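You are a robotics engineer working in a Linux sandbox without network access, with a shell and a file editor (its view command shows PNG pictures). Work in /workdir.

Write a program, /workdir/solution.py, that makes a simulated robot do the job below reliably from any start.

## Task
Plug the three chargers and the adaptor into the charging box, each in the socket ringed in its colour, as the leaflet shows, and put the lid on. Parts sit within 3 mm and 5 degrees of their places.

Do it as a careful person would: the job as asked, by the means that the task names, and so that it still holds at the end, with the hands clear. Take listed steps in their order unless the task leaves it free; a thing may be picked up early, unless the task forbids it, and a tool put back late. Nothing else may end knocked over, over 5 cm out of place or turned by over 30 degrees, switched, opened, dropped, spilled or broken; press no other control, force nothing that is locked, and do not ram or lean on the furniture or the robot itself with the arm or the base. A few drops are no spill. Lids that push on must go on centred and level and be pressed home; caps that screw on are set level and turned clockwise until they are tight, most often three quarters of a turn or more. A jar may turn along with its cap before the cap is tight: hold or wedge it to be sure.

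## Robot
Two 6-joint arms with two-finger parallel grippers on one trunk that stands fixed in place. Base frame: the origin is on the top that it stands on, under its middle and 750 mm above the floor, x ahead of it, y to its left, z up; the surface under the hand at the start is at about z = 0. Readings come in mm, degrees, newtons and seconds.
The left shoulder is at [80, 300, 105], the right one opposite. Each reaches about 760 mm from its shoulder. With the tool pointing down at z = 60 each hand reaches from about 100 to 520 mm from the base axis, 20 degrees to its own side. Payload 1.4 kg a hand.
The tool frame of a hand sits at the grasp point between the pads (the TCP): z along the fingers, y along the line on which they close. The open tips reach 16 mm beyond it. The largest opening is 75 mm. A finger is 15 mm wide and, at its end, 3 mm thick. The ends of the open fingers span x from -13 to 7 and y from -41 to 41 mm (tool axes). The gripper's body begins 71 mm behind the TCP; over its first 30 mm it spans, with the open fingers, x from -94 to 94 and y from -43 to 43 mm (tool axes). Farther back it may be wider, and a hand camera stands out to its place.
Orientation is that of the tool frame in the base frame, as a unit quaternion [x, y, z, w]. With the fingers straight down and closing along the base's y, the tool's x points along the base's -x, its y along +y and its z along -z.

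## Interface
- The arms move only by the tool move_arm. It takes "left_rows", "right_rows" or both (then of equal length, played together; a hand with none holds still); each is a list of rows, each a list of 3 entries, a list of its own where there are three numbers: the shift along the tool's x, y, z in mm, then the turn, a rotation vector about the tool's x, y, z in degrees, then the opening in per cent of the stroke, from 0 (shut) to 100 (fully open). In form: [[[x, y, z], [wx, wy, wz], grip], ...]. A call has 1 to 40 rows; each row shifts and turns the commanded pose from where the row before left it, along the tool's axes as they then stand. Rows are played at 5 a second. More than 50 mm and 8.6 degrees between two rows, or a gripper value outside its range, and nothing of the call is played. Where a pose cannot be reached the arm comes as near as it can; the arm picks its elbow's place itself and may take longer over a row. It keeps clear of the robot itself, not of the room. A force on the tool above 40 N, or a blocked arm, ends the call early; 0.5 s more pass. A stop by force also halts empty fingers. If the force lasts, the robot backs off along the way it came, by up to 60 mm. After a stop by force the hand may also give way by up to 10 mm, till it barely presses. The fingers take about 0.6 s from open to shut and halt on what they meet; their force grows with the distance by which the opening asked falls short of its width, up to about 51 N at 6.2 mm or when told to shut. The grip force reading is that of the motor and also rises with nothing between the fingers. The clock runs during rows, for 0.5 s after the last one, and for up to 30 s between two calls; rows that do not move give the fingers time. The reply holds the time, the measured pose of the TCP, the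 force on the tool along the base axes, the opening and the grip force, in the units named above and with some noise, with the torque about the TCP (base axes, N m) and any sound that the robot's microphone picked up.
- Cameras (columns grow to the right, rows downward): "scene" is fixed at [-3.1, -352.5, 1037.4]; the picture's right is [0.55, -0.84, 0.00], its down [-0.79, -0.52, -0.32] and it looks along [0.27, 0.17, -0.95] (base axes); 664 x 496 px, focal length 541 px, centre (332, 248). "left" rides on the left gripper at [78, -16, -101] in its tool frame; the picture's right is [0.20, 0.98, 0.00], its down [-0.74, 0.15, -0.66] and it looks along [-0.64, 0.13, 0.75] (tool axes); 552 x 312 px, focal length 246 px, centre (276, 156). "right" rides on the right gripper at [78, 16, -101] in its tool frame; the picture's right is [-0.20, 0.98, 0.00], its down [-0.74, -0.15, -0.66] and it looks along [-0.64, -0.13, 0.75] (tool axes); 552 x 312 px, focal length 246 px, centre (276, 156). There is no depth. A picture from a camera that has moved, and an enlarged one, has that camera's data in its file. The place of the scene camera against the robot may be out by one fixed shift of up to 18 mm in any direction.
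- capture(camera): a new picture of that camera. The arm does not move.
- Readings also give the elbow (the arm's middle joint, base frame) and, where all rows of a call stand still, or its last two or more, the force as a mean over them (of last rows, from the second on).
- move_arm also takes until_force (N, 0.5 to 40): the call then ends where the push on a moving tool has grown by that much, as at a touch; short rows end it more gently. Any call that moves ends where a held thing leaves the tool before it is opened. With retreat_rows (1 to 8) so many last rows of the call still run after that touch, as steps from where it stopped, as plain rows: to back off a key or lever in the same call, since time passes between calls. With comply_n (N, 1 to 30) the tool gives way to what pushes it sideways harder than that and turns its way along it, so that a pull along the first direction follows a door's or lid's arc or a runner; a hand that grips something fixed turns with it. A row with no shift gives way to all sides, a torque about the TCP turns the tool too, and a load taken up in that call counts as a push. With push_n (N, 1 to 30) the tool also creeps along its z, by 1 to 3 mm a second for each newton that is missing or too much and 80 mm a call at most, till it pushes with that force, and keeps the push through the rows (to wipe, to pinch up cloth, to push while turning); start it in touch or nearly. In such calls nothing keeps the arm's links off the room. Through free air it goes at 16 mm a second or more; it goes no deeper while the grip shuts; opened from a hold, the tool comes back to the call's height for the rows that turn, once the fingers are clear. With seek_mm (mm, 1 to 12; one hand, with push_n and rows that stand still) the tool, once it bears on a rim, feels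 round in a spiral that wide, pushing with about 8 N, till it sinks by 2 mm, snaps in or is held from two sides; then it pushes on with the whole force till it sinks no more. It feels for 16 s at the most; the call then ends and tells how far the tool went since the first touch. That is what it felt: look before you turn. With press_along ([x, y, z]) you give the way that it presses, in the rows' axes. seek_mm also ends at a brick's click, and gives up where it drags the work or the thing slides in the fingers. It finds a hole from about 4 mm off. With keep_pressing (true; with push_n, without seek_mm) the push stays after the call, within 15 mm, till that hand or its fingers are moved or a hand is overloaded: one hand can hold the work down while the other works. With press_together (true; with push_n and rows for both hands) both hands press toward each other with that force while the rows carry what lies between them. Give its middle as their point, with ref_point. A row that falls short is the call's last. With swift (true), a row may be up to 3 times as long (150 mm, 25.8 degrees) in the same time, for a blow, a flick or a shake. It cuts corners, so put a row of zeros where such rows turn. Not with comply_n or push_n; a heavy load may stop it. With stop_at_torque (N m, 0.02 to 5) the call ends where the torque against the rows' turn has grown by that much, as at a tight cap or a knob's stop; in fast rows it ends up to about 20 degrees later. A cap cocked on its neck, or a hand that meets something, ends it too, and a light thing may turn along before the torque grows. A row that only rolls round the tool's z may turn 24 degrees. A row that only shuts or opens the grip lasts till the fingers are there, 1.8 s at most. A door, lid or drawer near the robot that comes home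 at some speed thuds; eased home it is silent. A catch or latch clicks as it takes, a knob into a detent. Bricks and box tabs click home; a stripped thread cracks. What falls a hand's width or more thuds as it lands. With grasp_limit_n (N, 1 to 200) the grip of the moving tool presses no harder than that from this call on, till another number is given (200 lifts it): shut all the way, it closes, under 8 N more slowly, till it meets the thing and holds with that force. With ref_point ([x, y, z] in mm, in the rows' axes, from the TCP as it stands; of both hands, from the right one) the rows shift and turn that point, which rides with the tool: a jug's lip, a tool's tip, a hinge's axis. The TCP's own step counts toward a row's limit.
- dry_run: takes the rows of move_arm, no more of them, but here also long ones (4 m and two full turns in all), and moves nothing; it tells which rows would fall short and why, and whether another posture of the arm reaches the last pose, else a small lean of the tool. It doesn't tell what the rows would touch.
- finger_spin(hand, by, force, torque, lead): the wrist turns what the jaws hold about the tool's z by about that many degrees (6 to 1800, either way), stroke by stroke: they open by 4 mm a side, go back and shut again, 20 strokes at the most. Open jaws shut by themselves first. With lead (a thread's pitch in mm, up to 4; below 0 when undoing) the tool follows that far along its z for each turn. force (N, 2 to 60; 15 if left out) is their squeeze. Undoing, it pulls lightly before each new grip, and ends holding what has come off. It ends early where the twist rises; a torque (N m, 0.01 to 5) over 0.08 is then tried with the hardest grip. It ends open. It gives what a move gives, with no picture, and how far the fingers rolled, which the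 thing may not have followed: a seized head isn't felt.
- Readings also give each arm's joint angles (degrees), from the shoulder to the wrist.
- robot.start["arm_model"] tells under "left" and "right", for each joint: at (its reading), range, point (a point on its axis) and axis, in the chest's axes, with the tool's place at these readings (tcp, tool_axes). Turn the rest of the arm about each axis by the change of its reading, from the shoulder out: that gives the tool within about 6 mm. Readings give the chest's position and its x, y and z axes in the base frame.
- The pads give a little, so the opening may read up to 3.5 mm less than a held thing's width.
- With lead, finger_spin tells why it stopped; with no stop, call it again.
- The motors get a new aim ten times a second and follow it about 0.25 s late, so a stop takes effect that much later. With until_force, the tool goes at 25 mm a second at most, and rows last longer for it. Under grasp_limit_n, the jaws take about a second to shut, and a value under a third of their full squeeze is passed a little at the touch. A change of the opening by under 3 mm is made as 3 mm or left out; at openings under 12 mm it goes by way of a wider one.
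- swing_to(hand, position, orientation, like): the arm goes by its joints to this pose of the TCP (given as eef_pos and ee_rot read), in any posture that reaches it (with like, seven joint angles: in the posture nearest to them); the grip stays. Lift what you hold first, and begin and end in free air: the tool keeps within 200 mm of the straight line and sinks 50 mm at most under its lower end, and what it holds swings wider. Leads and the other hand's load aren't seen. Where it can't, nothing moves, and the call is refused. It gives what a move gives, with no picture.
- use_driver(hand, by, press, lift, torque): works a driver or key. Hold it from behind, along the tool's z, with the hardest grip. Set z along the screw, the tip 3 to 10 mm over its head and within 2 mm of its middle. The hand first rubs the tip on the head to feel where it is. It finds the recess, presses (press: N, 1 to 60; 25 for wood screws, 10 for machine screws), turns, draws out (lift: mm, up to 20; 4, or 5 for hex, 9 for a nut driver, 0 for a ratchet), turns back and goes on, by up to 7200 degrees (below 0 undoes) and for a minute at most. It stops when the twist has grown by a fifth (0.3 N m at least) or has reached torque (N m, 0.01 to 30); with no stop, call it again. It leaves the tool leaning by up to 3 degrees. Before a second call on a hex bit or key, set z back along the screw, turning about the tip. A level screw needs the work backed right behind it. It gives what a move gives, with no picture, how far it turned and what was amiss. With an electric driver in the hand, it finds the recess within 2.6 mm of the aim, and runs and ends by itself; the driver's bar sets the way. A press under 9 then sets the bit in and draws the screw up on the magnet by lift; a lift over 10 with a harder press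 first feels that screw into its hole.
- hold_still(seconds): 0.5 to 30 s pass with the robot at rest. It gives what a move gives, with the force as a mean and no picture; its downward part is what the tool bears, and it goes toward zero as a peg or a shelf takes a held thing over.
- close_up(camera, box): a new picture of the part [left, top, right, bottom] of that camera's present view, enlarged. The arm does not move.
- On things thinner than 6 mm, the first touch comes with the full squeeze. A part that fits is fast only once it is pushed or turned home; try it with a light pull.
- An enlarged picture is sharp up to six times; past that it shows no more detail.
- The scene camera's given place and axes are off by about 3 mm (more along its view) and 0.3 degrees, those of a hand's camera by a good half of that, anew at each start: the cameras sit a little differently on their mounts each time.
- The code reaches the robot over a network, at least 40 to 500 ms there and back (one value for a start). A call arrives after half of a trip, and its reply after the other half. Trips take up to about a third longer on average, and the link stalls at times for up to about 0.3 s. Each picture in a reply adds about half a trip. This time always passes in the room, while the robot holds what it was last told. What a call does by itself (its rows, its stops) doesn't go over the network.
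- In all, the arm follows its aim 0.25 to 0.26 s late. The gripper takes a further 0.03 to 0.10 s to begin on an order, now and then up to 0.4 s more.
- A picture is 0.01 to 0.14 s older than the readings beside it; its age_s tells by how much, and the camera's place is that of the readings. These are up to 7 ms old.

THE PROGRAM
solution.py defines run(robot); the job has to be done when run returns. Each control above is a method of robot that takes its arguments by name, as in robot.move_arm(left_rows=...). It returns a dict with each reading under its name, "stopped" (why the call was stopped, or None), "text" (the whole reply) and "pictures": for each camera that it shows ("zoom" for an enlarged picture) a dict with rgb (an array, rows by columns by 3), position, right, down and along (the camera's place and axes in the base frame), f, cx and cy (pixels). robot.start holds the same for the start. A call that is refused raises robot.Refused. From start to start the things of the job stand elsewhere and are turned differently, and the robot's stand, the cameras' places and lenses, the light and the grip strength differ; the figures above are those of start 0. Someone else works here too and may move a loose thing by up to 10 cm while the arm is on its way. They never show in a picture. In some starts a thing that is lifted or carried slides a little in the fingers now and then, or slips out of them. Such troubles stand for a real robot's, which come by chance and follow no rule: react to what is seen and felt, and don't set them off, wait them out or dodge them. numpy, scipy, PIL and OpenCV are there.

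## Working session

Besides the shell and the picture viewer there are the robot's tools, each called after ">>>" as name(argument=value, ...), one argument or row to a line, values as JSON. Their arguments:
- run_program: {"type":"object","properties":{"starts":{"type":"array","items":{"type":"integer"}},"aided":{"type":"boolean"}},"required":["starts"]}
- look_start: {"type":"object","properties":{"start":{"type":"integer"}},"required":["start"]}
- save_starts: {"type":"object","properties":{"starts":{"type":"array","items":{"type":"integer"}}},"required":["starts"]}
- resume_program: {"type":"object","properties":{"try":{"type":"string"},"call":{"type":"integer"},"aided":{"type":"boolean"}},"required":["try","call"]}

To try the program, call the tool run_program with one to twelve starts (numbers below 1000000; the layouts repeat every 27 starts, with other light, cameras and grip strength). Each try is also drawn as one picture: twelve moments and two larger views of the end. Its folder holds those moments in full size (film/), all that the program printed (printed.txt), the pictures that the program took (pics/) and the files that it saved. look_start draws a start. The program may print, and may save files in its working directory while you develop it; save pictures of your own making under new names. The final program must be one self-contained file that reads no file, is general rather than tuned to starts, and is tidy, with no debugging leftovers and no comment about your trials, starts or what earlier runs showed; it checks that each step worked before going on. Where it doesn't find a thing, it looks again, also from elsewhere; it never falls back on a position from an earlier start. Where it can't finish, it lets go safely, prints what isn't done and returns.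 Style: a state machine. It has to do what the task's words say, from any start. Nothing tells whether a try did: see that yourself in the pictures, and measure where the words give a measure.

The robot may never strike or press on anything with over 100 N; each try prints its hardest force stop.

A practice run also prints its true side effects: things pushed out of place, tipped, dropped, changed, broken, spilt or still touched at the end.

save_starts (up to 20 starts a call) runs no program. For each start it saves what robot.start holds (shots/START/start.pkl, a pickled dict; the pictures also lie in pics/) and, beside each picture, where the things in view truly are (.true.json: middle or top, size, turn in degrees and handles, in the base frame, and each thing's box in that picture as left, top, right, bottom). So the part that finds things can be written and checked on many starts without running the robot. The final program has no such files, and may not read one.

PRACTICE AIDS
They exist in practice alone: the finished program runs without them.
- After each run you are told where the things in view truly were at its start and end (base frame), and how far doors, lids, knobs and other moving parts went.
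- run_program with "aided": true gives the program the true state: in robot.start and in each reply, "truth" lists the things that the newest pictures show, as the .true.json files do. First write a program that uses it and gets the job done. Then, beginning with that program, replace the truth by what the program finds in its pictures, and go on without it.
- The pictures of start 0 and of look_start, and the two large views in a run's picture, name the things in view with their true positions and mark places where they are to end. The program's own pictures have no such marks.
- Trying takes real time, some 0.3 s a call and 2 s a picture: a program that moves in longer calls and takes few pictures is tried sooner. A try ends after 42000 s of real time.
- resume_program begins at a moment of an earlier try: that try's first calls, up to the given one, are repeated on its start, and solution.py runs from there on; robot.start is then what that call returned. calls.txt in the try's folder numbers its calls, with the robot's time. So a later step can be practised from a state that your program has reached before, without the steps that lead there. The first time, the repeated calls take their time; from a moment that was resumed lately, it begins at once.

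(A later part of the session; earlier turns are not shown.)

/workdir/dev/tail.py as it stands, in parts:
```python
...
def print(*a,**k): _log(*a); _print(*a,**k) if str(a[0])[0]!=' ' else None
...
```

```bash
cd /workdir && cat src/70_job.py; cat dev/tail.py dev/resume.sh dev/log.sh build.sh
```

```text
# ---------------------------------------------------------------- the job

class Job:
    """The state machine: each state is a method that returns the next state."""

    def __init__(self, robot):
        self.link = Link(robot)
        self.arms = {side: Arm(self.link, side) for side in BASES}
        self.world = World(self.arms)
        self.eyes = Eyes(self.link, self.world)
        self.waiting = list(self.world.plugs)
        self.arm = self.grasp = self.station = self.plan = self.inspected_by = None
        self.shunned_grasps, self.shunned_stations = [], []
        self.setbacks = 0

    @property
    def plug(self):
        return self.waiting[0]

    # ------------------------------------------------------------ moves

    def move(self, arm, q):
        stopped = arm.play(route(self.world, arm, q))
        if stopped:
            raise Setback(f"the {arm.side} arm was stopped on its way: {stopped}")

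    def park(self, arm):
        if np.abs(arm.joints() - arm.home).max() > 0.1:
            self.move(arm, arm.home)

    def travel(self, arm, q):
        """Move an arm through free air, with the other one out of its way."""
        if joint_margin(q) < 0:
            raise Setback(f"the {arm.side} arm cannot reach its aim")
        for other in self.arms.values():
            if other is not arm:
                self.park(other)
        self.move(arm, q)

    def look_at(self, arm, targets, distances, near=None, without=()):
        q, costs = viewpoints(self.world, arm, targets, distances, without)
        if not len(q):
            raise Setback(f"the {arm.side} arm finds no place to look from")
        near = arm.joints() if near is None else near
        self.travel(arm, q[np.argmin(costs + 0.5 * np.linalg.norm(q - near, axis=1))])

    def lift(self, arm, height):
        """Raise the tool straight up."""
        arm.play(in_rows(raised(arm, arm.joints(), arm.tool()[2, 3] + height)))

    # ------------------------------------------------------------ looking round

    def missing(self):
        world = self.world
        return [thing for thing in [world.box, world.lid, world.holder] + self.waiting[::-1] if thing.pose is None]

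    def look_round(self, camera):
        """Search one view for all that is missing; returns the cells that it shows bare."""
        view = self.eyes.view(camera)
        for small in (False, True):
            for thing in self.missing():
                if isinstance(thing, Plug) == small and (fit := self.eyes.search(camera, view, thing)):
                    thing.pose = self.eyes.grounded(fit)
            if not small:
                bare = self.world.table.note(view, self.eyes.others(None))
        return bare

    def survey(self):
        bare = np.zeros(GRID.shape[:2], bool)
        for yaws in ((50, -20), (-25, 40), (90, 85)):
            for arm, yaw in zip(self.arms.values(), yaws):
                self.move(arm, arm.upright(yaw))
            bare |= self.look_round("scene")
            if not self.missing():
                return self.choose
        raise Setback("not found: " + ", ".join(thing.name for thing in self.missing()))

    def calibrate(self, arm):
        """Learn the arm's errors from views of the box in very different postures."""
        box = self.world.box
        rings = carry(box.pose, [(0, y, STRIP_TOP) for y in SOCKETS.values()])
        tried = []
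        while len(arm.sightings) < 6:
            q, costs = viewpoints(self.world, arm, rings, (190, 230, 280, 340))
            if len(tried) == 10 or not len(q):
                raise Setback(f"the {arm.side} hand's camera does not make out the box")
            novelty = np.min([np.linalg.norm((q - seen) * (1.5, 1.5, 1.5, 1, 1.5, 0.6), axis=1) for seen in tried], 0) if tried else 0
            tried.append(q[np.argmin(0.5 * costs - novelty + 0.1 * np.linalg.norm(q - arm.joints(), axis=1))])
            self.travel(arm, tried[-1])
            fit = self.eyes.fit(arm.side, self.eyes.view(arm.side), box, box.pose, 0.1, 0.1).scatter(4000).polish()
            if fit.merit > Eyes.SURE - 0.1:
                arm.calibrate(box.pose @ inverse(fit.pose) @ fit.view.pose)

    # ------------------------------------------------------------ taking a plug

    def choose(self):
        """Plan the way of the next plug, and pick the arm that takes it."""
        if not self.waiting:
            return None
        if self.missing():
            return self.survey
        for with_table in (False, True):
            self.plan = Regrasps(self.world, self.plug, list(self.arms.values()), with_table)
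            cost, self.arm, self.grasp = self.plan.first_grasp(self.shunned_grasps)
            if cost < 11:
                break
        if not np.isfinite(cost):
            raise Setback(f"no way to take the {self.plug.name} plug")
        return self.take if self.inspected_by is self.arm else self.inspect

    def inspect(self):
        """Look at the plug from close by."""
        arm, plug, holder = self.arm, self.plug, self.world.holder
        self.calibrate(arm)
        arm.set_opening(STROKE)
        near = arm.solve(plug.pose @ self.grasp.frame)
        self.look_at(arm, plug.solids()[0].corners(), (150, 180, 220), near, [plug])
        if min(block.distance(plug.centre()) for block in holder.solids()) < 70:
            fit = self.eyes.track(arm.side, holder, (5, 5, 0.1), (0.1, 0.1, 1.5), plug.centre())
            if fit.merit > Eyes.PLAUSIBLE:
                holder.pose = fit.pose
        fit = self.eyes.identify(arm.side, plug, plug.centre(), odd_poses=True)
        if fit.merit < Eyes.SURE:
            fit = self.eyes.search(arm.side, self.eyes.view(arm.side), plug, odd_poses=True)
        if fit is None or fit.merit < Eyes.SURE - 0.08:
            plug.not_at.append(plug.centre())
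            plug.pose = None
            raise Setback(f"the {plug.name} plug is not where it was")
        plug.pose, self.inspected_by = fit.pose, arm
        return self.choose

    def follow(self, arm, thing, shifts):
        """Bring a thing's pose up to date, if it is still there."""
        fit = self.eyes.track(arm.side, thing, (shifts, shifts, 0.5), (0.5, 0.5, shifts))
        if fit.merit < Eyes.PLAUSIBLE:
            raise Setback(f"the {thing.name} thing has moved")
        thing.pose = fit.pose

    def take(self):
        arm, plug, grasp = self.arm, self.plug, self.grasp
        self.inspected_by = None
        self.shunned_grasps.append((arm.side, grasp.frame))
        tool = plug.pose @ grasp.frame
        room = self.world.room(arm, arm.solve(tool), grasp.opening(4.5), [plug])[0][0]
        arm.set_opening(grasp.opening(np.clip(2 + room / 2, 3.5, 10)))
        height = max(25, plug.solids()[0].corners()[:, 2].max() + 10 - carry(tool, (0, 0, FINGER_TIP))[2])
        self.travel(arm, arm.solve(shift(z=height) @ tool))
        self.follow(arm, plug, 2.0)
        arm.settle(shift(z=height) @ plug.pose @ grasp.frame, 1.2)
        if arm.line(shift(z=1.5) @ plug.pose @ grasp.frame, 5, until_force=14):
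            raise Setback(f"the fingers met something at the {plug.name} plug")
        self.follow(arm, plug, 1.0)
        arm.settle(plug.pose @ grasp.frame, 1.2, 2)
        arm.in_hand = inverse(grasp.squared(inverse(plug.pose) @ arm.tool()))
        arm.set_opening(0)
        if not -5 < arm.width() - grasp.width < 2.5:
            raise Setback(f"the fingers did not close on the {plug.name} plug")
        arm.held = plug
        self.lift(arm, 35)
        self.check_hold(arm)
        self.shunned_grasps.pop()
        return self.bring

    def check_hold(self, arm, view=None):
        """Make sure that the arm still holds its thing, and measure how."""
        thing = arm.held
        if arm.width() < 5:
            arm.held = thing.pose = None
            raise Setback(f"the {thing.name} thing has slipped out")
        if view is None:
            corners = np.vstack([block.corners() for block in thing.solids(arm.tool() @ arm.in_hand)])
            view = self.eyes.view(arm.side, np.vstack([corners + 10, corners - 10]))
        fit = self.eyes.held(arm, view, 1.0, 2.0)
        if fit.merit < Eyes.SURE:
            wider = self.eyes.held(arm, view, 5.0, 12.0)
            fit = wider if wider.merit > fit.merit + 0.05 else fit
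        if fit.merit > Eyes.PLAUSIBLE - 0.1:
            arm.in_hand = inverse(arm.tool()) @ fit.pose

    # ------------------------------------------------------------ putting it down

    def bring(self):
        """Choose where the held plug goes next."""
        arm = self.arm
        grasp = Grasp(inverse(arm.in_hand), self.grasp.width)
        cost, self.station = self.plan.next_station(arm, grasp, self.shunned_stations)
        if not np.isfinite(cost):
            raise Setback(f"no place to take the {self.plug.name} plug to")
        return self.insert if self.station.kind == "socket" else self.set_down

    def hand_for(self, where):
        return where @ inverse(self.arm.in_hand)

    def let_go(self, arm, spare, height):
        arm.held.pose = arm.tool() @ arm.in_hand
        arm.set_opening(arm.width() + 2 * spare + 2)
        arm.held = None
        self.lift(arm, height)

    def set_down(self):
        """Stand the held plug in the holder's slot or lay it on the table."""
        arm, plug, holder, where = self.arm, self.plug, self.world.holder, self.station.pose
        self.shunned_stations.append(where)
        in_holder = self.station.kind == "holder"
        place = inverse(holder.pose) @ where
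        if in_holder:
            spot = Block(where[:3, 3] - (20, 20, 0), where[:3, 3] + (20, 20, 0)).corners()
            self.look_at(arm, spot, (170, 200, 240), arm.solve(self.hand_for(where)), [holder])
            fit = self.eyes.track(arm.side, holder, (6, 6, 0.1), (0.1, 0.1, 1.5))
            if fit.merit < Eyes.PLAUSIBLE:
                holder.pose = None
                raise Setback("the holder is not where it was")
            holder.pose = fit.pose
            where = holder.pose @ place
        self.travel(arm, arm.solve(shift(z=PIN_LENGTH + 12) @ self.hand_for(where)))
        self.check_hold(arm)
        if in_holder:
            fit = self.eyes.track(arm.side, holder, (1, 1, 0.1), (0.1, 0.1, 0.3), where[:3, 3])
            if fit.merit > Eyes.PLAUSIBLE:
                holder.pose = fit.pose
            where = holder.pose @ place
        arm.settle(shift(z=PIN_LENGTH + 4) @ self.hand_for(where), 0.8)
        arm.line(shift(z=-3) @ self.hand_for(where), 2.5, until_force=8)
        short = (arm.tool() @ arm.in_hand)[2, 3] - where[2, 3]
        if short > 6:
            self.lift(arm, 20)
            raise Setback(f"the {plug.name} plug met something on its way down")
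        self.shunned_stations.pop()
        self.let_go(arm, 4.5, 45)
        plug.pose = where
        return self.choose

    def aim(self, seat, height):
        """Hold the plug over its socket by sight; returns how far off it was."""
        arm, box = self.arm, self.world.box
        socket = box.pose @ seat
        body = arm.held.solids(arm.tool() @ arm.in_hand)[0]
        around = np.vstack([body.corners(), carry(socket, Block((-75, -35, 0), (75, 35, 0)).corners())])
        view = self.eyes.view(arm.side, around)
        self.check_hold(arm, view)
        fit = self.eyes.fit(arm.side, view, box, box.pose, (1.5, 1.5, 0.1), (0.1, 0.1, 0.4)).scatter(900).polish()
        if fit.merit < Eyes.PLAUSIBLE - 0.1:
            raise Setback("the box is not where it was")
        box.pose = fit.pose
        goal = shift(z=PIN_LENGTH + height) @ self.hand_for(box.pose @ seat)
        miss = offset(arm.tool() @ arm.in_hand, goal @ arm.in_hand)
        return goal, miss

    def insert(self):
        arm, plug, box = self.arm, self.plug, self.world.box
        seat = inverse(box.pose) @ self.station.pose
        self.travel(arm, arm.solve(shift(z=PIN_LENGTH + 55) @ self.hand_for(box.pose @ seat)))
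        goal, _ = self.aim(seat, 22)
        arm.settle(shift(z=30) @ goal, 1.5, 2)
        arm.settle(goal, 1.0, 2, 8)
        for height in (12, 6, 2):
            goal, miss = self.aim(seat, height)
            arm.settle(goal, 0.8, 3, 5)
        def tell(tag):
            before = offset(box.pose @ seat, arm.tool() @ arm.in_hand)
            old = arm.in_hand
            self.aim(seat, 0)
            after = offset(box.pose @ seat, arm.tool() @ arm.in_hand)
            print("  >>", tag, before[:3], "seen", after[:3], np.degrees(after[3:]), "slip", offset(old, arm.in_hand)[:3], "F", arm.reading("wrist_force"), "true", _S["truth"][_NAMES[plug.name]]["centre"])
        tell("over")
        arm.line(self.hand_for(box.pose @ seat), 3, until_force=10)
        tell("down")
        for force in (12, 20, 26, 30):
            arm.wait(10, push_n=force, press_along=arm.downward())
            tell(force)
        self.let_go(arm, 2.5, 90)
        plug.pose = box.pose @ seat
        self.waiting.pop(0)
        return self.choose

    def recover(self, setback):
        raise setback


def run(robot):
    job = Job(robot)
    state = job.survey
    while state:
        try:
            state = state()
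        except Setback as setback:
            state = job.recover(setback)


# ======================================================= dev hooks
import pickle as _pk, time as _time, traceback as _tb, functools as _ft, os as _os
np.set_printoptions(precision=1,suppress=True,linewidth=200)
_NAMES={'blue':'blue charger','black':'black charger','pink':'pink charger','grey':'grey adaptor','box':'charging box','holder':'charger holder','lid':'charging box lid'}
_S=dict(truth={},calls=0,job=None,log=[],n=0,state='',fits=[],pic=None)
def _true(thing):
    t=_S['truth'].get(_NAMES[thing.name])
    if t is None: return None
    if isinstance(thing,Plug): return np.array(t['centre'])
    return np.array(t['centre'])*[1,1,0]
def _mid(thing,P): return carry(P,(thing.middle[0],0,(thing.size[2]-19)/2)) if isinstance(thing,Plug) else P[:3,3]
def _log(*a): _S['log'].append(f"[{_S['calls']}] "+' '.join(str(x) for x in a))
class _Robot:
    def __init__(s,r): s.r=r; s.start=r.start; s.Refused=r.Refused; s.note(r.start)
    def note(s,rep):
        for t in rep.get('truth') or []: _S['truth'][t['name']]=t
    def __getattr__(s,n):
        def f(**k):
            rep=getattr(s.r,n)(**k); _S['calls']+=1; s.note(rep)
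            if n=='move_arm':
                o={a:b for a,b in k.items() if 'rows' not in a}; side='left' if 'left_rows' in k else 'right'
                if rep['stopped'] or o: _log('   move',o,rep['stopped'],np.array(rep[side+'_wrist_force']),'|',rep['text'][:0] if not('push_n' in o) else [l for l in rep['text'].split('\n') if ':' not in l or 'seek' in l][:3])
            return rep
        return f
def _draw(f,tag):
    v=f.view; im=v.rgb.clip(0,255).astype(np.uint8); im=cv2.resize(im,None,fx=1.5,fy=1.5,interpolation=cv2.INTER_CUBIC)
    for p,w in zip((f.sketch.pixels+.5)*1.5-.5,f.sketch.weights): cv2.circle(im,tuple((p*16).clip(-1e6,1e6).astype(int).tolist()),15,(0,255,0) if w>.5 else (255,255,0),-1,cv2.LINE_AA,4)
    cv2.imwrite(f'f{_S["calls"]:03d}_{tag}.jpg',im[:,:,::-1],[1,88])
def _ev(f):
    k=f.sketch; P=f.pose[None]; w,st=k.strength(P,0,slice(None)); x=''
    if isinstance(f.thing,Plug): n,ps=f.pins(); x=f' ha{k.likeness(P,[k.halo])[0]:.2f} pin{n:.0f}/{ps:.2f}'
    return f'm{f.merit:.2f} sh{w[0]/k.whole:.2f} st{st[0]:.2f} li{k.likeness(P,k.patches)[0]:.2f}'+x
def _report(f,tag):
    if f is None: _log(' ',tag,'none'); return
    if getattr(f,'told',0): return
    f.told=1; t=_true(f.thing); e='' if t is None else _mid(f.thing,f.pose)-t; o=offset(f.start,f.pose)
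    _log(' ',tag,f.thing.name,_ev(f),'moved',o[:3],np.degrees(o[3:]),'err',e)
    _draw(f,f'{tag}_{f.thing.name}')
    v=f.view; _S['fits'].append(dict(call=_S['calls'],tag=tag,name=f.thing.name,pic=v.picture,cam=v.pose,wood=v.wood0,fingers=v.fingers,balls=v.balls0,start=f.start,doubt=f.doubt.parts,others=[(b.half,b.radius,b.frame) for b in f.others],held=f.held,pose=f.pose,truth=_S['truth'].get(_NAMES[f.thing.name])))
_vi=View.__init__
def _vinit(s,picture,camera,wood,fingers=(),balls=()):
    _vi(s,picture,camera,wood,fingers,balls); s.picture={k:picture[k] for k in('rgb','f','cx','cy')}; s.wood0=wood; s.balls0=balls
View.__init__=_vinit
_depth=[0]
def _wrap(cls,name,after):
    old=getattr(cls,name)
    @_ft.wraps(old)
    def new(s,*a,**k):
        _depth[0]+=1
        try: r=old(s,*a,**k)
        finally: _depth[0]-=1
        after(s,r,*a); return r
    setattr(cls,name,new)
_wrap(Eyes,'identify',lambda s,r,*a:_report(r,'identify'))
_wrap(Fit,'polish',lambda s,r,*a:_depth[0]==0 and _report(r,'held' if r.held else 'fit'))
def _settled(s,r,goal,*a):
    o=offset(s.tool(),goal); _log('   settle',o[:3],np.degrees(o[3:]))
_old_settle=Arm.settle
def _settle(s,goal,*a,**k):
    c=_S['calls']; _old_settle(s,goal,*a,**k); o=offset(s.tool(),goal); _log('   settle',_S['calls']-c,o[:3],np.degrees(o[3:]))
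Arm.settle=_settle
_old_cal=Arm.calibrate
def _cal(s,c):
    before=offset(s.tool(),c@inverse(s.mount())); _old_cal(s,c); _log('   cal',np.degrees(s.joints()).round(),'pre',before[:3],np.degrees(before[3:]))
    if len(s.sightings)==6: _log('   errors',np.degrees(s.errors[:6]),s.errors[6:9],np.degrees(s.errors[9:12]),s.errors[12:],'res',np.array([gap(s.tool(q)@s.mount(),c) for q,c in s.sightings]).T.tolist().__repr__()[:0],np.array([gap(s.tool(q)@s.mount(),c) for q,c in s.sightings]).max(0))
Arm.calibrate=_cal
def _tilt(T): return round(math.degrees(math.atan2(T[2,0],-T[2,2])))
_print=print
def print(*a,**k): _log(*a); _print(*a,**k) if str(a[0])[0]!=' ' else None
import io as _io, zlib as _z, base64 as _b64
_SNAP=None
class _P(_pk.Pickler):
    def persistent_id(s,o):
        if isinstance(o,_Robot): return 'robot'
        if isinstance(o,type) and o.__module__==Job.__module__: return o.__name__
def _snap(job,n):
    b=_io.BytesIO(); _P(b).dump((job,n,_S['calls'],_S['truth'])); open(f'snap_{_S["calls"]:03d}_{n}.bin','wb').write(_z.compress(b.getvalue()))
def _unsnap(data,robot):
    class U(_pk.Unpickler):
        def persistent_load(s,i): return robot if i=='robot' else globals()[i]
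    return U(_io.BytesIO(_z.decompress(data))).load()
def run(robot):
    t0=_time.time(); robot=_Robot(robot)
    if _SNAP:
        job,n,_S['calls'],_S['truth']=_unsnap(_b64.b64decode(_SNAP),robot); state=getattr(job,n)
    else: job=Job(robot); state=job.survey
    _S['job']=job
    try:
        while state:
            n=state.__name__; x=''
            if n=='take': x=f'{job.plug.name} {job.arm.side} w{job.grasp.width} tilt {_tilt(job.plug.pose@job.grasp.frame)} q{np.degrees(job.arm.solve(job.plug.pose@job.grasp.frame)).round()}'
            if n in('set_down','insert'): x=f'{job.station.kind} {job.station.pose[:3,3].round()} tilt {_tilt(job.hand_for(job.station.pose))} q{np.degrees(job.arm.solve(job.hand_for(job.station.pose))).round()}'
            _snap(job,n); _log('==',n,x,f"t={job.link.readings['clock']:.0f} real={_time.time()-t0:.0f}")
            try: state=state()
            except Setback as setback:
                _log('!! SETBACK',setback); _print('setback',n,setback); state=job.recover(setback)
    except Exception: _log(_tb.format_exc()); _print(_tb.format_exc()[-300:])
    finally:
        open('log.txt','w').write('\n'.join(_S['log'])+'\n'); _pk.dump(_S['fits'],open('fits.pkl','wb'))
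#!/bin/bash
# usage: dev/resume.sh runs/010_start1/snap_048_insert.bin  -> builds solution.py that resumes from this snapshot
cd /workdir; echo "_SNAP='$(base64 -w0 $1)'" > /tmp/snap.py; ./build.sh dev/tail.py /tmp/snap.py
#!/bin/bash
# usage: dev/log.sh [run dir or ''] [egrep pattern]
cd /workdir; R=${1:-$(ls -d runs/* | tail -1)}; egrep "${2:-.}" $R/log.txt | tr -s ' ' | cut -c1-${W:-210}
#!/bin/bash
cd /workdir; cat src/[0-9]*.py > dev/sol.py; cat dev/sol.py "$@" > solution.py; python3 -m py_compile solution.py
```

```bash
cd /workdir && ls runs runs/012_start1 | head -80; cat shots/1/pics/000_scene.true.json | head -150
```

```text
runs:
003_start4
004_start4
005_start4
006_start4
007_start3
008_start7
009_start0
009_start1
009_start2
010_start1
011_start1
012_start1

runs/012_start1:
calls.txt
f004_fit_box.jpg
f005_fit_lid.jpg
f006_fit_holder.jpg
f007_fit_holder.jpg
f008_fit_holder.jpg
f009_identify_grey.jpg
f010_identify_grey.jpg
f011_identify_grey.jpg
f012_identify_pink.jpg
f013_identify_black.jpg
f014_identify_black.jpg
f015_identify_black.jpg
f016_identify_black.jpg
f017_identify_black.jpg
f018_identify_blue.jpg
f022_identify_black.jpg
f023_identify_black.jpg
f024_identify_black.jpg
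f025_identify_black.jpg
f026_identify_black.jpg
f030_identify_black.jpg
f031_identify_black.jpg
f032_identify_black.jpg
f033_identify_black.jpg
f034_identify_black.jpg
f037_fit_box.jpg
f039_fit_box.jpg
f041_fit_box.jpg
f043_fit_box.jpg
f045_fit_box.jpg
f047_fit_box.jpg
f051_fit_holder.jpg
f052_identify_blue.jpg
f055_fit_blue.jpg
f059_fit_blue.jpg
f062_held_blue.jpg
f064_fit_box.jpg
f064_held_blue.jpg
f069_fit_box.jpg
f069_held_blue.jpg
f073_fit_box.jpg
f073_held_blue.jpg
f077_fit_box.jpg
f077_held_blue.jpg
f080_fit_box.jpg
f080_held_blue.jpg
f082_fit_box.jpg
f082_held_blue.jpg
f084_fit_box.jpg
f084_held_blue.jpg
f086_fit_box.jpg
f086_held_blue.jpg
f088_fit_box.jpg
f088_held_blue.jpg
f090_fit_box.jpg
f090_held_blue.jpg
f095_fit_box.jpg
f097_fit_box.jpg
f099_fit_box.jpg
f101_fit_box.jpg
f103_fit_box.jpg
f105_fit_box.jpg
f107_fit_box.jpg
f109_fit_box.jpg
{"time_s": 0.0, "things": [{"name": "blue charger", "centre": [458.0, -254.0, 35.0], "size": [34.0, 26.0, 53.0], "yaw": -174.0, "tilt": 0, "foot_top_z": [8.0, 61.0], "box": [410, 114, 428, 136]}, {"name": "black charger", "centre": [141.0, 32.0, 17.0], "size": [40.0, 34.0, 61.0], "yaw": 17.0, "tilt": 90, "foot_top_z": [0.0, 34.0], "box": [318, 286, 349, 314]}, {"name": "pink charger", "centre": [149.0, -67.0, 14.0], "size": [36.0, 28.0, 57.0], "yaw": 107.0, "tilt": 90, "foot_top_z": [0.0, 28.0], "box": [362, 269, 388, 299]}, {"name": "grey adaptor", "centre": [381.0, 46.0, 20.0], "size": [66.0, 40.0, 55.0], "yaw": -68.0, "tilt": 90, "foot_top_z": [0.0, 40.0], "box": [281, 180, 316, 216]}, {"name": "charging box lid", "centre": [338.0, 211.0, 18.0], "size": [262.0, 112.0, 35.0], "yaw": 178.0, "tilt": 0, "foot_top_z": [0.0, 35.0], "box": [191, 175, 266, 301]}, {"name": "battery cover", "centre": [350.0, 350.0, 8.0], "size": [40.0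, 56.0, 16.0], "yaw": -105.0, "tilt": 0, "foot_top_z": [0.0, 16.0], "box": [154, 235, 176, 262]}, {"name": "charger holder", "centre": [343.0, -267.0, 14.0], "size": [60.0, 280.0, 27.0], "yaw": -84.0, "tilt": 0, "foot_top_z": [0.0, 27.0], "box": [399, 120, 476, 240]}, {"name": "camera body", "centre": [337.0, 434.0, 18.0], "size": [40.0, 77.0, 35.0], "yaw": -78.0, "tilt": 0, "foot_top_z": [0.0, 35.0], "box": [115, 266, 128, 276]}, {"name": "charging box cord", "centre": [543.0, -248.0, 21.0], "corners": [[334.0, -130.0, 14.0], [677.0, -325.0, 37.0], [678.0, -324.0, 66.0], [334.0, -130.0, 14.0]], "top_z": 130.0, "box": [380, 8, 425, 192]}, {"name": "camera battery", "centre": [230.0, 360.0, 14.0], "size": [26.0, 42.0, 27.0], "yaw": -15.0, "tilt": 0, "foot_top_z": [0.0, 27.0], "box": [177, 296, 183, 310]}, {"name": "charging box plug", "centre": [687.0, -320.0, 160.0], "size": [36.0, 40.0, 43.0], "yaw": -90.0, "tilt": 90, "foot_top_z": [140.0, 180.0], "box": [417, 0, 435, 9]}, {"name": "charging box", "centre": [270.0, -20.0, 41.0], "size": [260.0, 110.0, 82.0], "yaw": -90.0, "tilt": 0, "foot_top_z": [0.0, 82.0], "box": [271, 189, 409, 278]}, {"name": "leaflet", "centre": [598.0, 35.0, 133.0], "size": [420.0, 193.0, 265.0], "yaw": -89.0, "tilt": 0, "foot_top_z": [0.0, 265.0], "box": [136, 0, 377, 173]}, {"name": "leaflet", "centre": [559.0, 590.0, 133.0], "size": [420.0, 193.0, 265.0], "yaw": -90.0, "tilt": 0, "foot_top_z": [0.0, 265.0], "box": [0, 81, 90, 242]}]}
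```

>>> look_start(
  start=1,
)

```text
clock: 0.0
left_eef_pos: [397.8, 295.6, 110.4]
left_ee_rot: [-0.001, 1.0, -0.003, -0.007]
left_wrist_force: [-0.1, 0.7, -0.3]
left_ft_torque: [-0.03, 0.0, 0.02]
left_width: 75.0
left_finger_force: 0.1
left_joint angles: [0.5, 25.3, 0.0, 77.0, 78.5, 89.6, 0.5]
left_elbow: [193.0, 299.0, 344.0]
right_eef_pos: [398.3, -296.2, 120.3]
right_ee_rot: [0.001, 1.0, 0.002, -0.012]
right_wrist_force: [-0.2, 0.0, -0.4]
right_ft_torque: [0.0, 0.02, -0.01]
right_width: 75.0
right_finger_force: 0.1
right_joint angles: [0.4, 26.2, 0.0, 73.6, 81.6, 89.6, 0.5]
right_elbow: [195.9, -299.1, 341.8]
chest position: [-0.1, -0.1, 104.9]
chest axes: [[1.0, 0.0, 0.0], [0.0, 1.0, 0.0], [0.0, 0.0, 1.0]]
pictures: runs/013_start1/pics/000_scene.png, runs/013_start1/pics/000_right.png, runs/013_start1/pics/000_left.png
```

```bash
cd /workdir && ls runs/012_start1 | tail -40; ls; ls runs/012_start1/film; tail -30 runs/012_start1/calls.txt | cut -c1-400
```

```text
f080_fit_box.jpg
f080_held_blue.jpg
f082_fit_box.jpg
f082_held_blue.jpg
f084_fit_box.jpg
f084_held_blue.jpg
f086_fit_box.jpg
f086_held_blue.jpg
f088_fit_box.jpg
f088_held_blue.jpg
f090_fit_box.jpg
f090_held_blue.jpg
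f095_fit_box.jpg
f097_fit_box.jpg
f099_fit_box.jpg
f101_fit_box.jpg
f103_fit_box.jpg
f105_fit_box.jpg
f107_fit_box.jpg
f109_fit_box.jpg
f111_fit_box.jpg
f114_identify_black.jpg
f116_identify_black.jpg
f117_identify_black.jpg
film
film.png
fits.pkl
log.txt
pics
printed.txt
snap_000_survey.bin
snap_034_choose.bin
snap_034_inspect.bin
snap_052_choose.bin
snap_052_take.bin
snap_062_bring.bin
snap_062_insert.bin
snap_092_choose.bin
snap_092_inspect.bin
solution.py
__pycache__
build.sh
dev
pics
runs
shots
solution.py
src
start0
view
00_0s.png
01_11s.png
02_21s.png
03_38s.png
04_53s.png
05_78s.png
06_99s.png
07_119s.png
08_142s.png
09_177s.png
10_202s.png
11_241s.png
88 160.2 s close_up
89 163.3 s move_arm
90 163.7 s close_up
91 165.5 s move_arm
92 167.7 s move_arm
93 176.6 s move_arm
94 181.5 s move_arm
95 181.8 s capture
96 190.0 s move_arm
97 190.3 s capture
98 195.4 s move_arm
99 195.7 s capture
100 202.2 s move_arm
101 202.5 s capture
102 205.3 s move_arm
103 205.6 s capture
104 211.7 s move_arm
105 212.1 s capture
106 217.2 s move_arm
107 217.5 s capture
108 221.3 s move_arm
109 221.7 s capture
110 225.5 s move_arm
111 225.8 s capture
112 227.7 s move_arm
113 235.1 s move_arm
114 235.4 s close_up
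115 237.8 s capture
116 238.4 s close_up
117 240.9 s close_up
```

View /workdir/runs/013_start1/pics/000_scene.png

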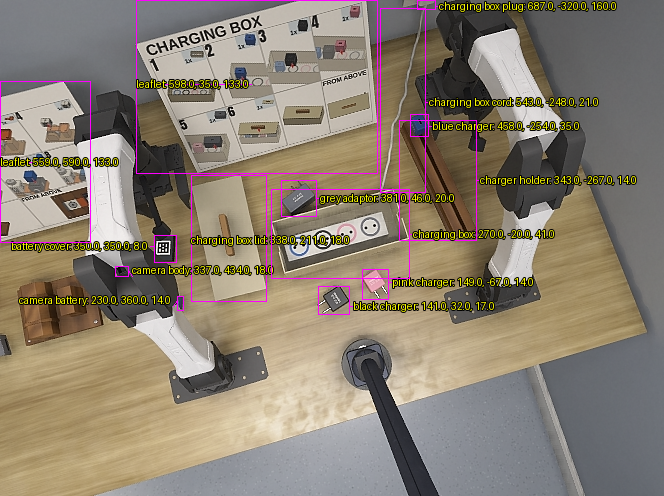

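View /workdir/runs/012_start1/film.png

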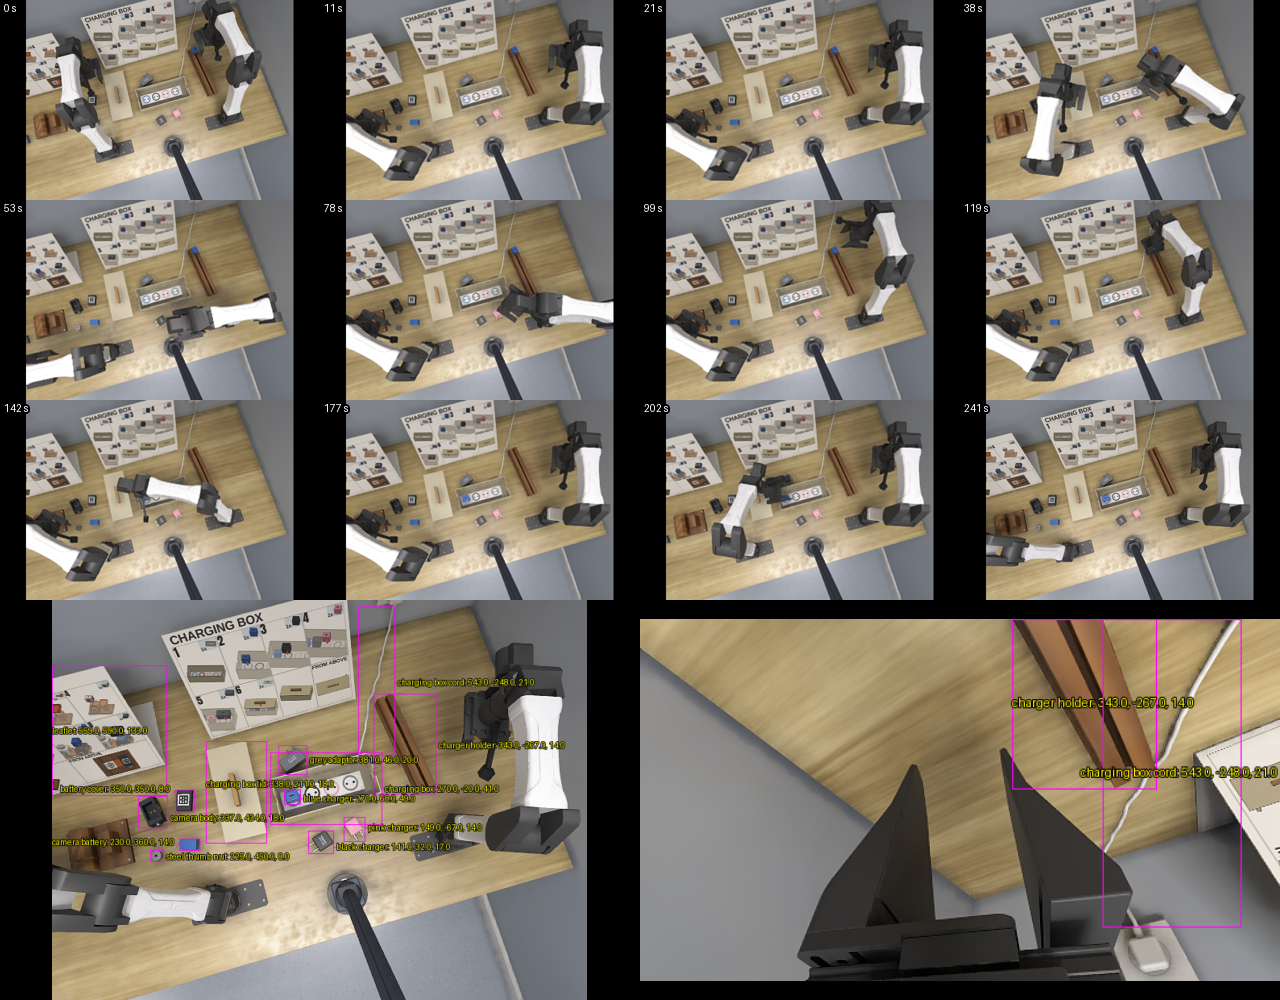

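```bash
cd /workdir && ls runs/012_start1/pics | tr '\n' ' '; dev/log.sh runs/012_start1 '>>|move|==' | tail -40; cat dev/mont.py
```

```text
000_left.json 000_left.png 000_right.json 000_right.png 000_scene.json 000_scene.png 004_scene.json 004_scene.png 005_zoom.json 005_zoom.png 006_zoom.json 006_zoom.png 007_zoom.json 007_zoom.png 008_zoom.json 008_zoom.png 010_zoom.json 010_zoom.png 011_zoom.json 011_zoom.png 012_zoom.json 012_zoom.png 013_zoom.json 013_zoom.png 015_zoom.json 015_zoom.png 016_zoom.json 016_zoom.png 017_zoom.json 017_zoom.png 018_zoom.json 018_zoom.png 020_zoom.json 020_zoom.png 021_zoom.json 021_zoom.png 022_zoom.json 022_zoom.png 026_scene.json 026_scene.png 027_zoom.json 027_zoom.png 028_zoom.json 028_zoom.png 029_zoom.json 029_zoom.png 030_zoom.json 030_zoom.png 031_zoom.json 031_zoom.png 036_scene.json 036_scene.png 037_zoom.json 037_zoom.png 038_zoom.json 038_zoom.png 039_zoom.json 039_zoom.png 040_zoom.json 040_zoom.png 041_zoom.json 041_zoom.png 046_right.json 046_right.png 049_right.json 049_right.png 051_right.json 051_right.png 054_right.json 054_right.png 056_right.json 056_right.png 059_right.json 059_right.png 064_zoom.json 064_zoom.png 065_zoom.json 065_zoom.png 070_zoom.json 070_zoom.png 074_zoom.json 074_zoom.png 078_zoom.json 078_zoom.png 081_zoom.json 081_zoom.png 086_zoom.json 086_zoom.png 091_zoom.json 091_zoom.png 096_zoom.json 096_zoom.png 099_zoom.json 099_zoom.png 102_zoom.json 102_zoom.png 104_zoom.json 104_zoom.png 106_zoom.json 106_zoom.png 109_zoom.json 109_zoom.png 111_zoom.json 111_zoom.png 117_left.json 117_left.png 120_left.json 120_left.png 122_left.json 122_left.png 125_left.json 125_left.png 127_left.json 127_left.png 129_left.json 129_left.png 132_left.json 132_left.png 134_left.json 134_left.png 136_left.json 136_left.png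 140_zoom.json 140_zoom.png 141_left.json 141_left.png 142_zoom.json 142_zoom.png 143_zoom.json 143_zoom.png [73] fit box m0.64 sh0.46 st0.93 li0.92 moved [-0.2 0. -0.2] [-0. 0.2 0. ] err [14. 5. 1.5]
[77] held blue m0.59 sh0.70 st0.78 li0.87 ha0.00 pin15/0.14 moved [ 0.4 -0.1 -0.2] [ 0.1 -0.1 0.4] err [17.2 4.4 -1.3]
[77] fit box m0.61 sh0.43 st0.93 li0.88 moved [ 0.6 -0.7 -0.2] [ 0. 0. -0.2] err [14.6 4.2 1.3]
[80] held blue m0.59 sh0.70 st0.77 li0.89 ha0.00 pin15/0.18 moved [-0.1 -0.1 -0.2] [0.1 1.7 0.2] err [17.2 3.8 -1.6]
[80] fit box m0.61 sh0.42 st0.93 li0.91 moved [ 0.4 -0.5 0.3] [-0. 0. 0.] err [15. 3.8 1.6]
[80] >> over [-0.1 0.6 20.8] seen [-0.6 1. 20.4] [0.1 1.7 0.3] slip [ 0.1 -0.1 0.2] F [-0.9, 1.4, 0.0] true [268.0, 69.0, 64.0]
[81] move {'until_force': 10} None [1.7 2.9 5.3] | 
[82] held blue m0.65 sh0.61 st0.87 li0.91 ha0.00 pin0/0.00 moved [-0.3 0.1 -0.1] [-0. 1. 0.2] err [16.1 5.3 -1.7]
[82] fit box m0.55 sh0.34 st0.91 li0.89 moved [-1.1 1.1 -0.2] [-0.1 0.1 0.1] err [13.9 4.9 1.4]
[82] >> down [-0.3 1.4 10.4] seen [ 0.5 0.4 10.6] [0.8 1.2 0.4] slip [0.4 0.1 0. ] F [1.7, 2.9, 5.3] true [269.0, 68.0, 54.0]
[83] move {'push_n': 12, 'press_along': [0.2569, 0.0139, 0.9663]} None [-0.2 1.3 7.1] | []
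[84] held blue m0.59 sh0.60 st0.82 li0.87 ha0.00 pin0/0.00 moved [-0. 0. -0.] [-0.1 0.3 -0.1] err [16.5 4.5 -2.6]
[84] fit box m0.52 sh0.30 st0.90 li0.87 moved [ 0.1 -0.7 -0.3] [ 0. 0. -0.3] err [14. 4.2 1.1]
[84] >> 12 [ 1. -0.4 7.7] seen [0.4 0.3 8. ] [1.4 1. 0.8] slip [0.1 0. 0. ] F [-0.2, 1.3, 7.1] true [269.0, 68.0, 52.0]
[85] move {'push_n': 20, 'press_along': [0.2629, 0.0019, 0.9648]} None [ 0.2 -0.5 16.6] | []
[86] held blue m0.57 sh0.50 st0.84 li0.89 ha0.00 pin0/0.00 moved [-0.2 0. 0.1] [ 0.2 0.3 -0.1] err [15.4 5.2 -3.7]
[86] fit box m0.51 sh0.26 st0.89 li0.95 moved [-0.9 1. -1.8] [-0.1 0.1 0.2] err [13.1 5.2 -0.7]
[86] >> 20 [-0.4 1.2 2.8] seen [0.4 0.2 4.7] [2.4 0.5 1.2] slip [ 0.2 0. -0.2] F [0.2, -0.5, 16.6] true [269.0, 68.0, 48.0]
[87] move {'push_n': 26, 'press_along': [0.2748, -0.0124, 0.9614]} None [-0.6 -1.6 24.9] | []
[88] held blue m0.60 sh0.61 st0.83 li0.86 ha0.00 pin0/0.00 moved [-0.4 -0. 0.2] [0.1 0.6 0.1] err [15.7 4.9 -4.6]
[88] fit box m0.51 sh0.26 st0.88 li0.95 moved [ 0.2 -0.3 -0.9] [-0.1 0.1 0. ] err [13.4 4.9 -1.6]
[88] >> 26 [1.2 0.1 3.6] seen [0.5 0.2 4.9] [3.3 0.7 1.3] slip [ 0.4 -0. -0.3] F [-0.6, -1.6, 24.9] true [269.0, 68.0, 48.0]
[89] move {'push_n': 30, 'press_along': [0.2805, -0.0245, 0.9595]} None [-3.9 -3.3 28.5] | []
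[90] held blue m0.55 sh0.50 st0.81 li0.89 ha0.00 pin0/0.00 moved [-0. 0. 0.4] [0.2 0. 0.1] err [15.3 4.5 -6.4]
[90] fit box m0.50 sh0.26 st0.88 li0.95 moved [-0.9 -0.5 -1.7] [-0.2 0.2 -0.1] err [12.5 4.4 -3.3]
[90] >> 30 [ 0.1 -0.1 2.7] seen [0.8 0.3 5.1] [3.9 0.2 1.4] slip [-0.1 0. -0.4] F [-3.9, -3.3, 28.5] true [269.0, 68.0, 48.0]
[92] == choose t=168 real=160
[92] == inspect t=168 real=163
[95] fit box m0.42 sh0.52 st0.74 li0.69 moved [ -9.5 -17.4 2.5] [-1.1 -3.5 1.5] err [ 3. -13. -0.8]
[97] fit box m0.64 sh0.89 st0.79 li0.88 moved [-14.5 -29.1 12.6] [-3.3 -2.8 1.4] err [ -2.1 -24.6 9.4]
[99] fit box m0.68 sh0.62 st0.91 li0.89 moved [ 2.7 0.4 -1.1] [-1. -0.2 0.4] err [15.2 4.8 -4.3]
[101] fit box m0.43 sh0.55 st0.73 li0.70 moved [-0.4 0.7 2.2] [-0.9 0.2 0. ] err [12. 5.1 -1.1]
[103] fit box m0.54 sh0.72 st0.83 li0.64 moved [ 3.4 -1.9 3.3] [-0.4 -0.3 0.2] err [15.9 2.5 0.1]
[105] fit box m0.26 sh0.61 st0.59 li0.55 moved [ 2.4 -3.3 -1.5] [-0.1 -0.4 -0.4] err [14.9 1.1 -4.8]
[107] fit box m0.60 sh0.62 st0.83 li0.86 moved [-1.6 2.4 0.7] [ 0.6 0.7 -0.2] err [10.9 6.8 -2.6]
[109] fit box m0.50 sh0.72 st0.79 li0.66 moved [ 1.2 -2.5 0.3] [-0.4 0.1 0.2] err [13.7 1.9 -2.9]
[111] fit box m0.63 sh0.67 st0.88 li0.80 moved [-2.3 -0.3 -0.5] [-0.2 0.1 0.1] err [10.2 4.1 -3.8]
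[114] identify black m-0.51 sh0.89 st0.02 li0.03 ha0.03 pin35/0.02 moved [ 0.6 -0.3 -0. ] [-0. -0. 0.2] err [ 11.3 689.9 2.7]
[116] identify black m0.03 sh0.39 st0.54 li0.59 ha0.30 pin0/0.00 moved [-2.3 9.6 -0.9] [ 0.9 1. 12.6] err [127.7 706.9 -0.1]
[117] identify black m0.11 sh0.83 st0.58 li0.26 ha0.07 pin19/0.01 moved [-0.3 -1.4 2.4] [ 0.3 -0.1 -0.6] err [112.6 812.7 7. ]
import sys,cv2,numpy as np
out=sys.argv[1]; ncol=int(sys.argv[2]); sc=float(sys.argv[3]); fs=sys.argv[4:]
ims=[cv2.imread(f) for f in fs]
h=max(i.shape[0] for i in ims); w=max(i.shape[1] for i in ims)
cells=[]
for f,i in zip(fs,ims):
    c=np.zeros((h,w,3),np.uint8); c[:i.shape[0],:i.shape[1]]=i
    c=cv2.resize(c,None,fx=sc,fy=sc,interpolation=cv2.INTER_AREA if sc<1 else cv2.INTER_CUBIC)
    cv2.putText(c,f.split('/')[-1][:-4],(4,14),0,0.5,(0,0,255),1); cells.append(c)
while len(cells)%ncol: cells.append(np.zeros_like(cells[0]))
cv2.imwrite(out,np.vstack([np.hstack(cells[i:i+ncol]) for i in range(0,len(cells),ncol)]))
```

```bash
cd /workdir && R=runs/012_start1; python3 dev/mont.py view/m.png 2 0.8 $R/f090_fit_box.jpg $R/f090_held_blue.jpg $R/f097_fit_box.jpg $R/f099_fit_box.jpg $R/f103_fit_box.jpg $R/f107_fit_box.jpg
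```

```text
(no output)
```

View /workdir/view/m.png

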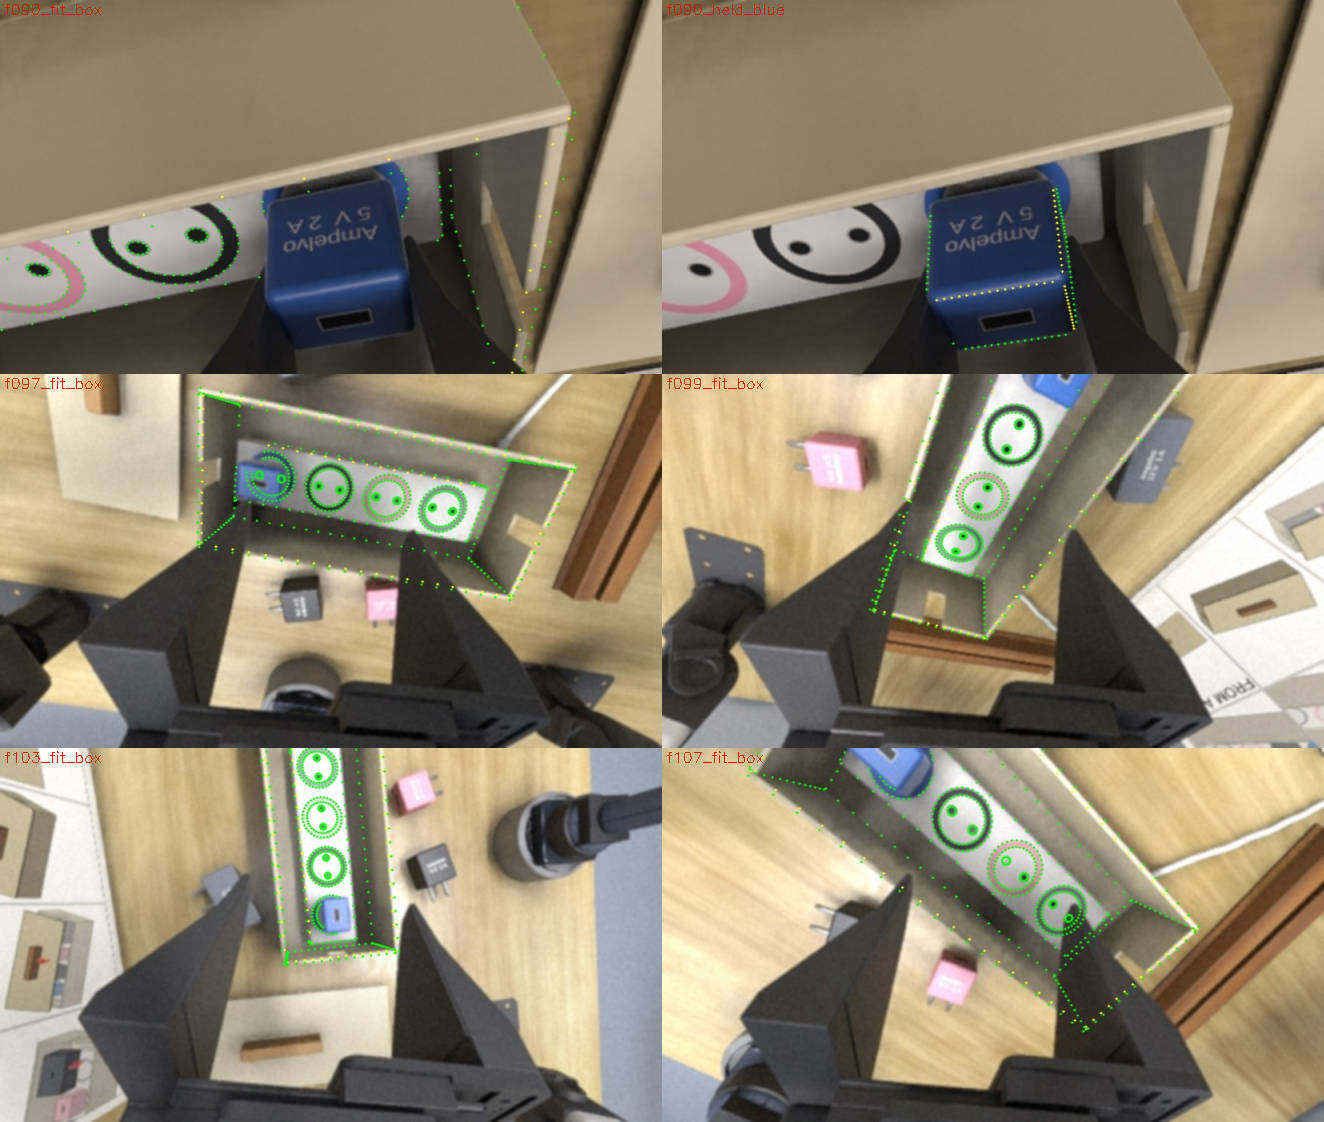

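```bash
cd /workdir && python3 -c "
import cv2,numpy as np
R='runs/012_start1/pics/'
ims=[]
for n in ('096','102','104','106','111'):
    im=cv2.imread(R+n+'_zoom.png'); print(im.shape)
    c=im[90:300,190:380]; c=cv2.resize(c,None,fx=2.2,fy=2.2,interpolation=cv2.INTER_CUBIC)
    c=(255*(c/255.)**0.6).astype(np.uint8); ims.append(c)
ims.append(np.zeros_like(ims[0]))
cv2.imwrite('view/m.png',np.vstack([np.hstack(ims[:3]),np.hstack(ims[3:])]))
"; ls pics view | head -60
```

```text
(312, 552, 3)
(312, 552, 3)
(312, 552, 3)
(312, 552, 3)
(312, 552, 3)
pics:

view:
a.png
b.png
m.png
r1.png
r2.png
scenes0.png
scenes1.png
scenes2.png
```

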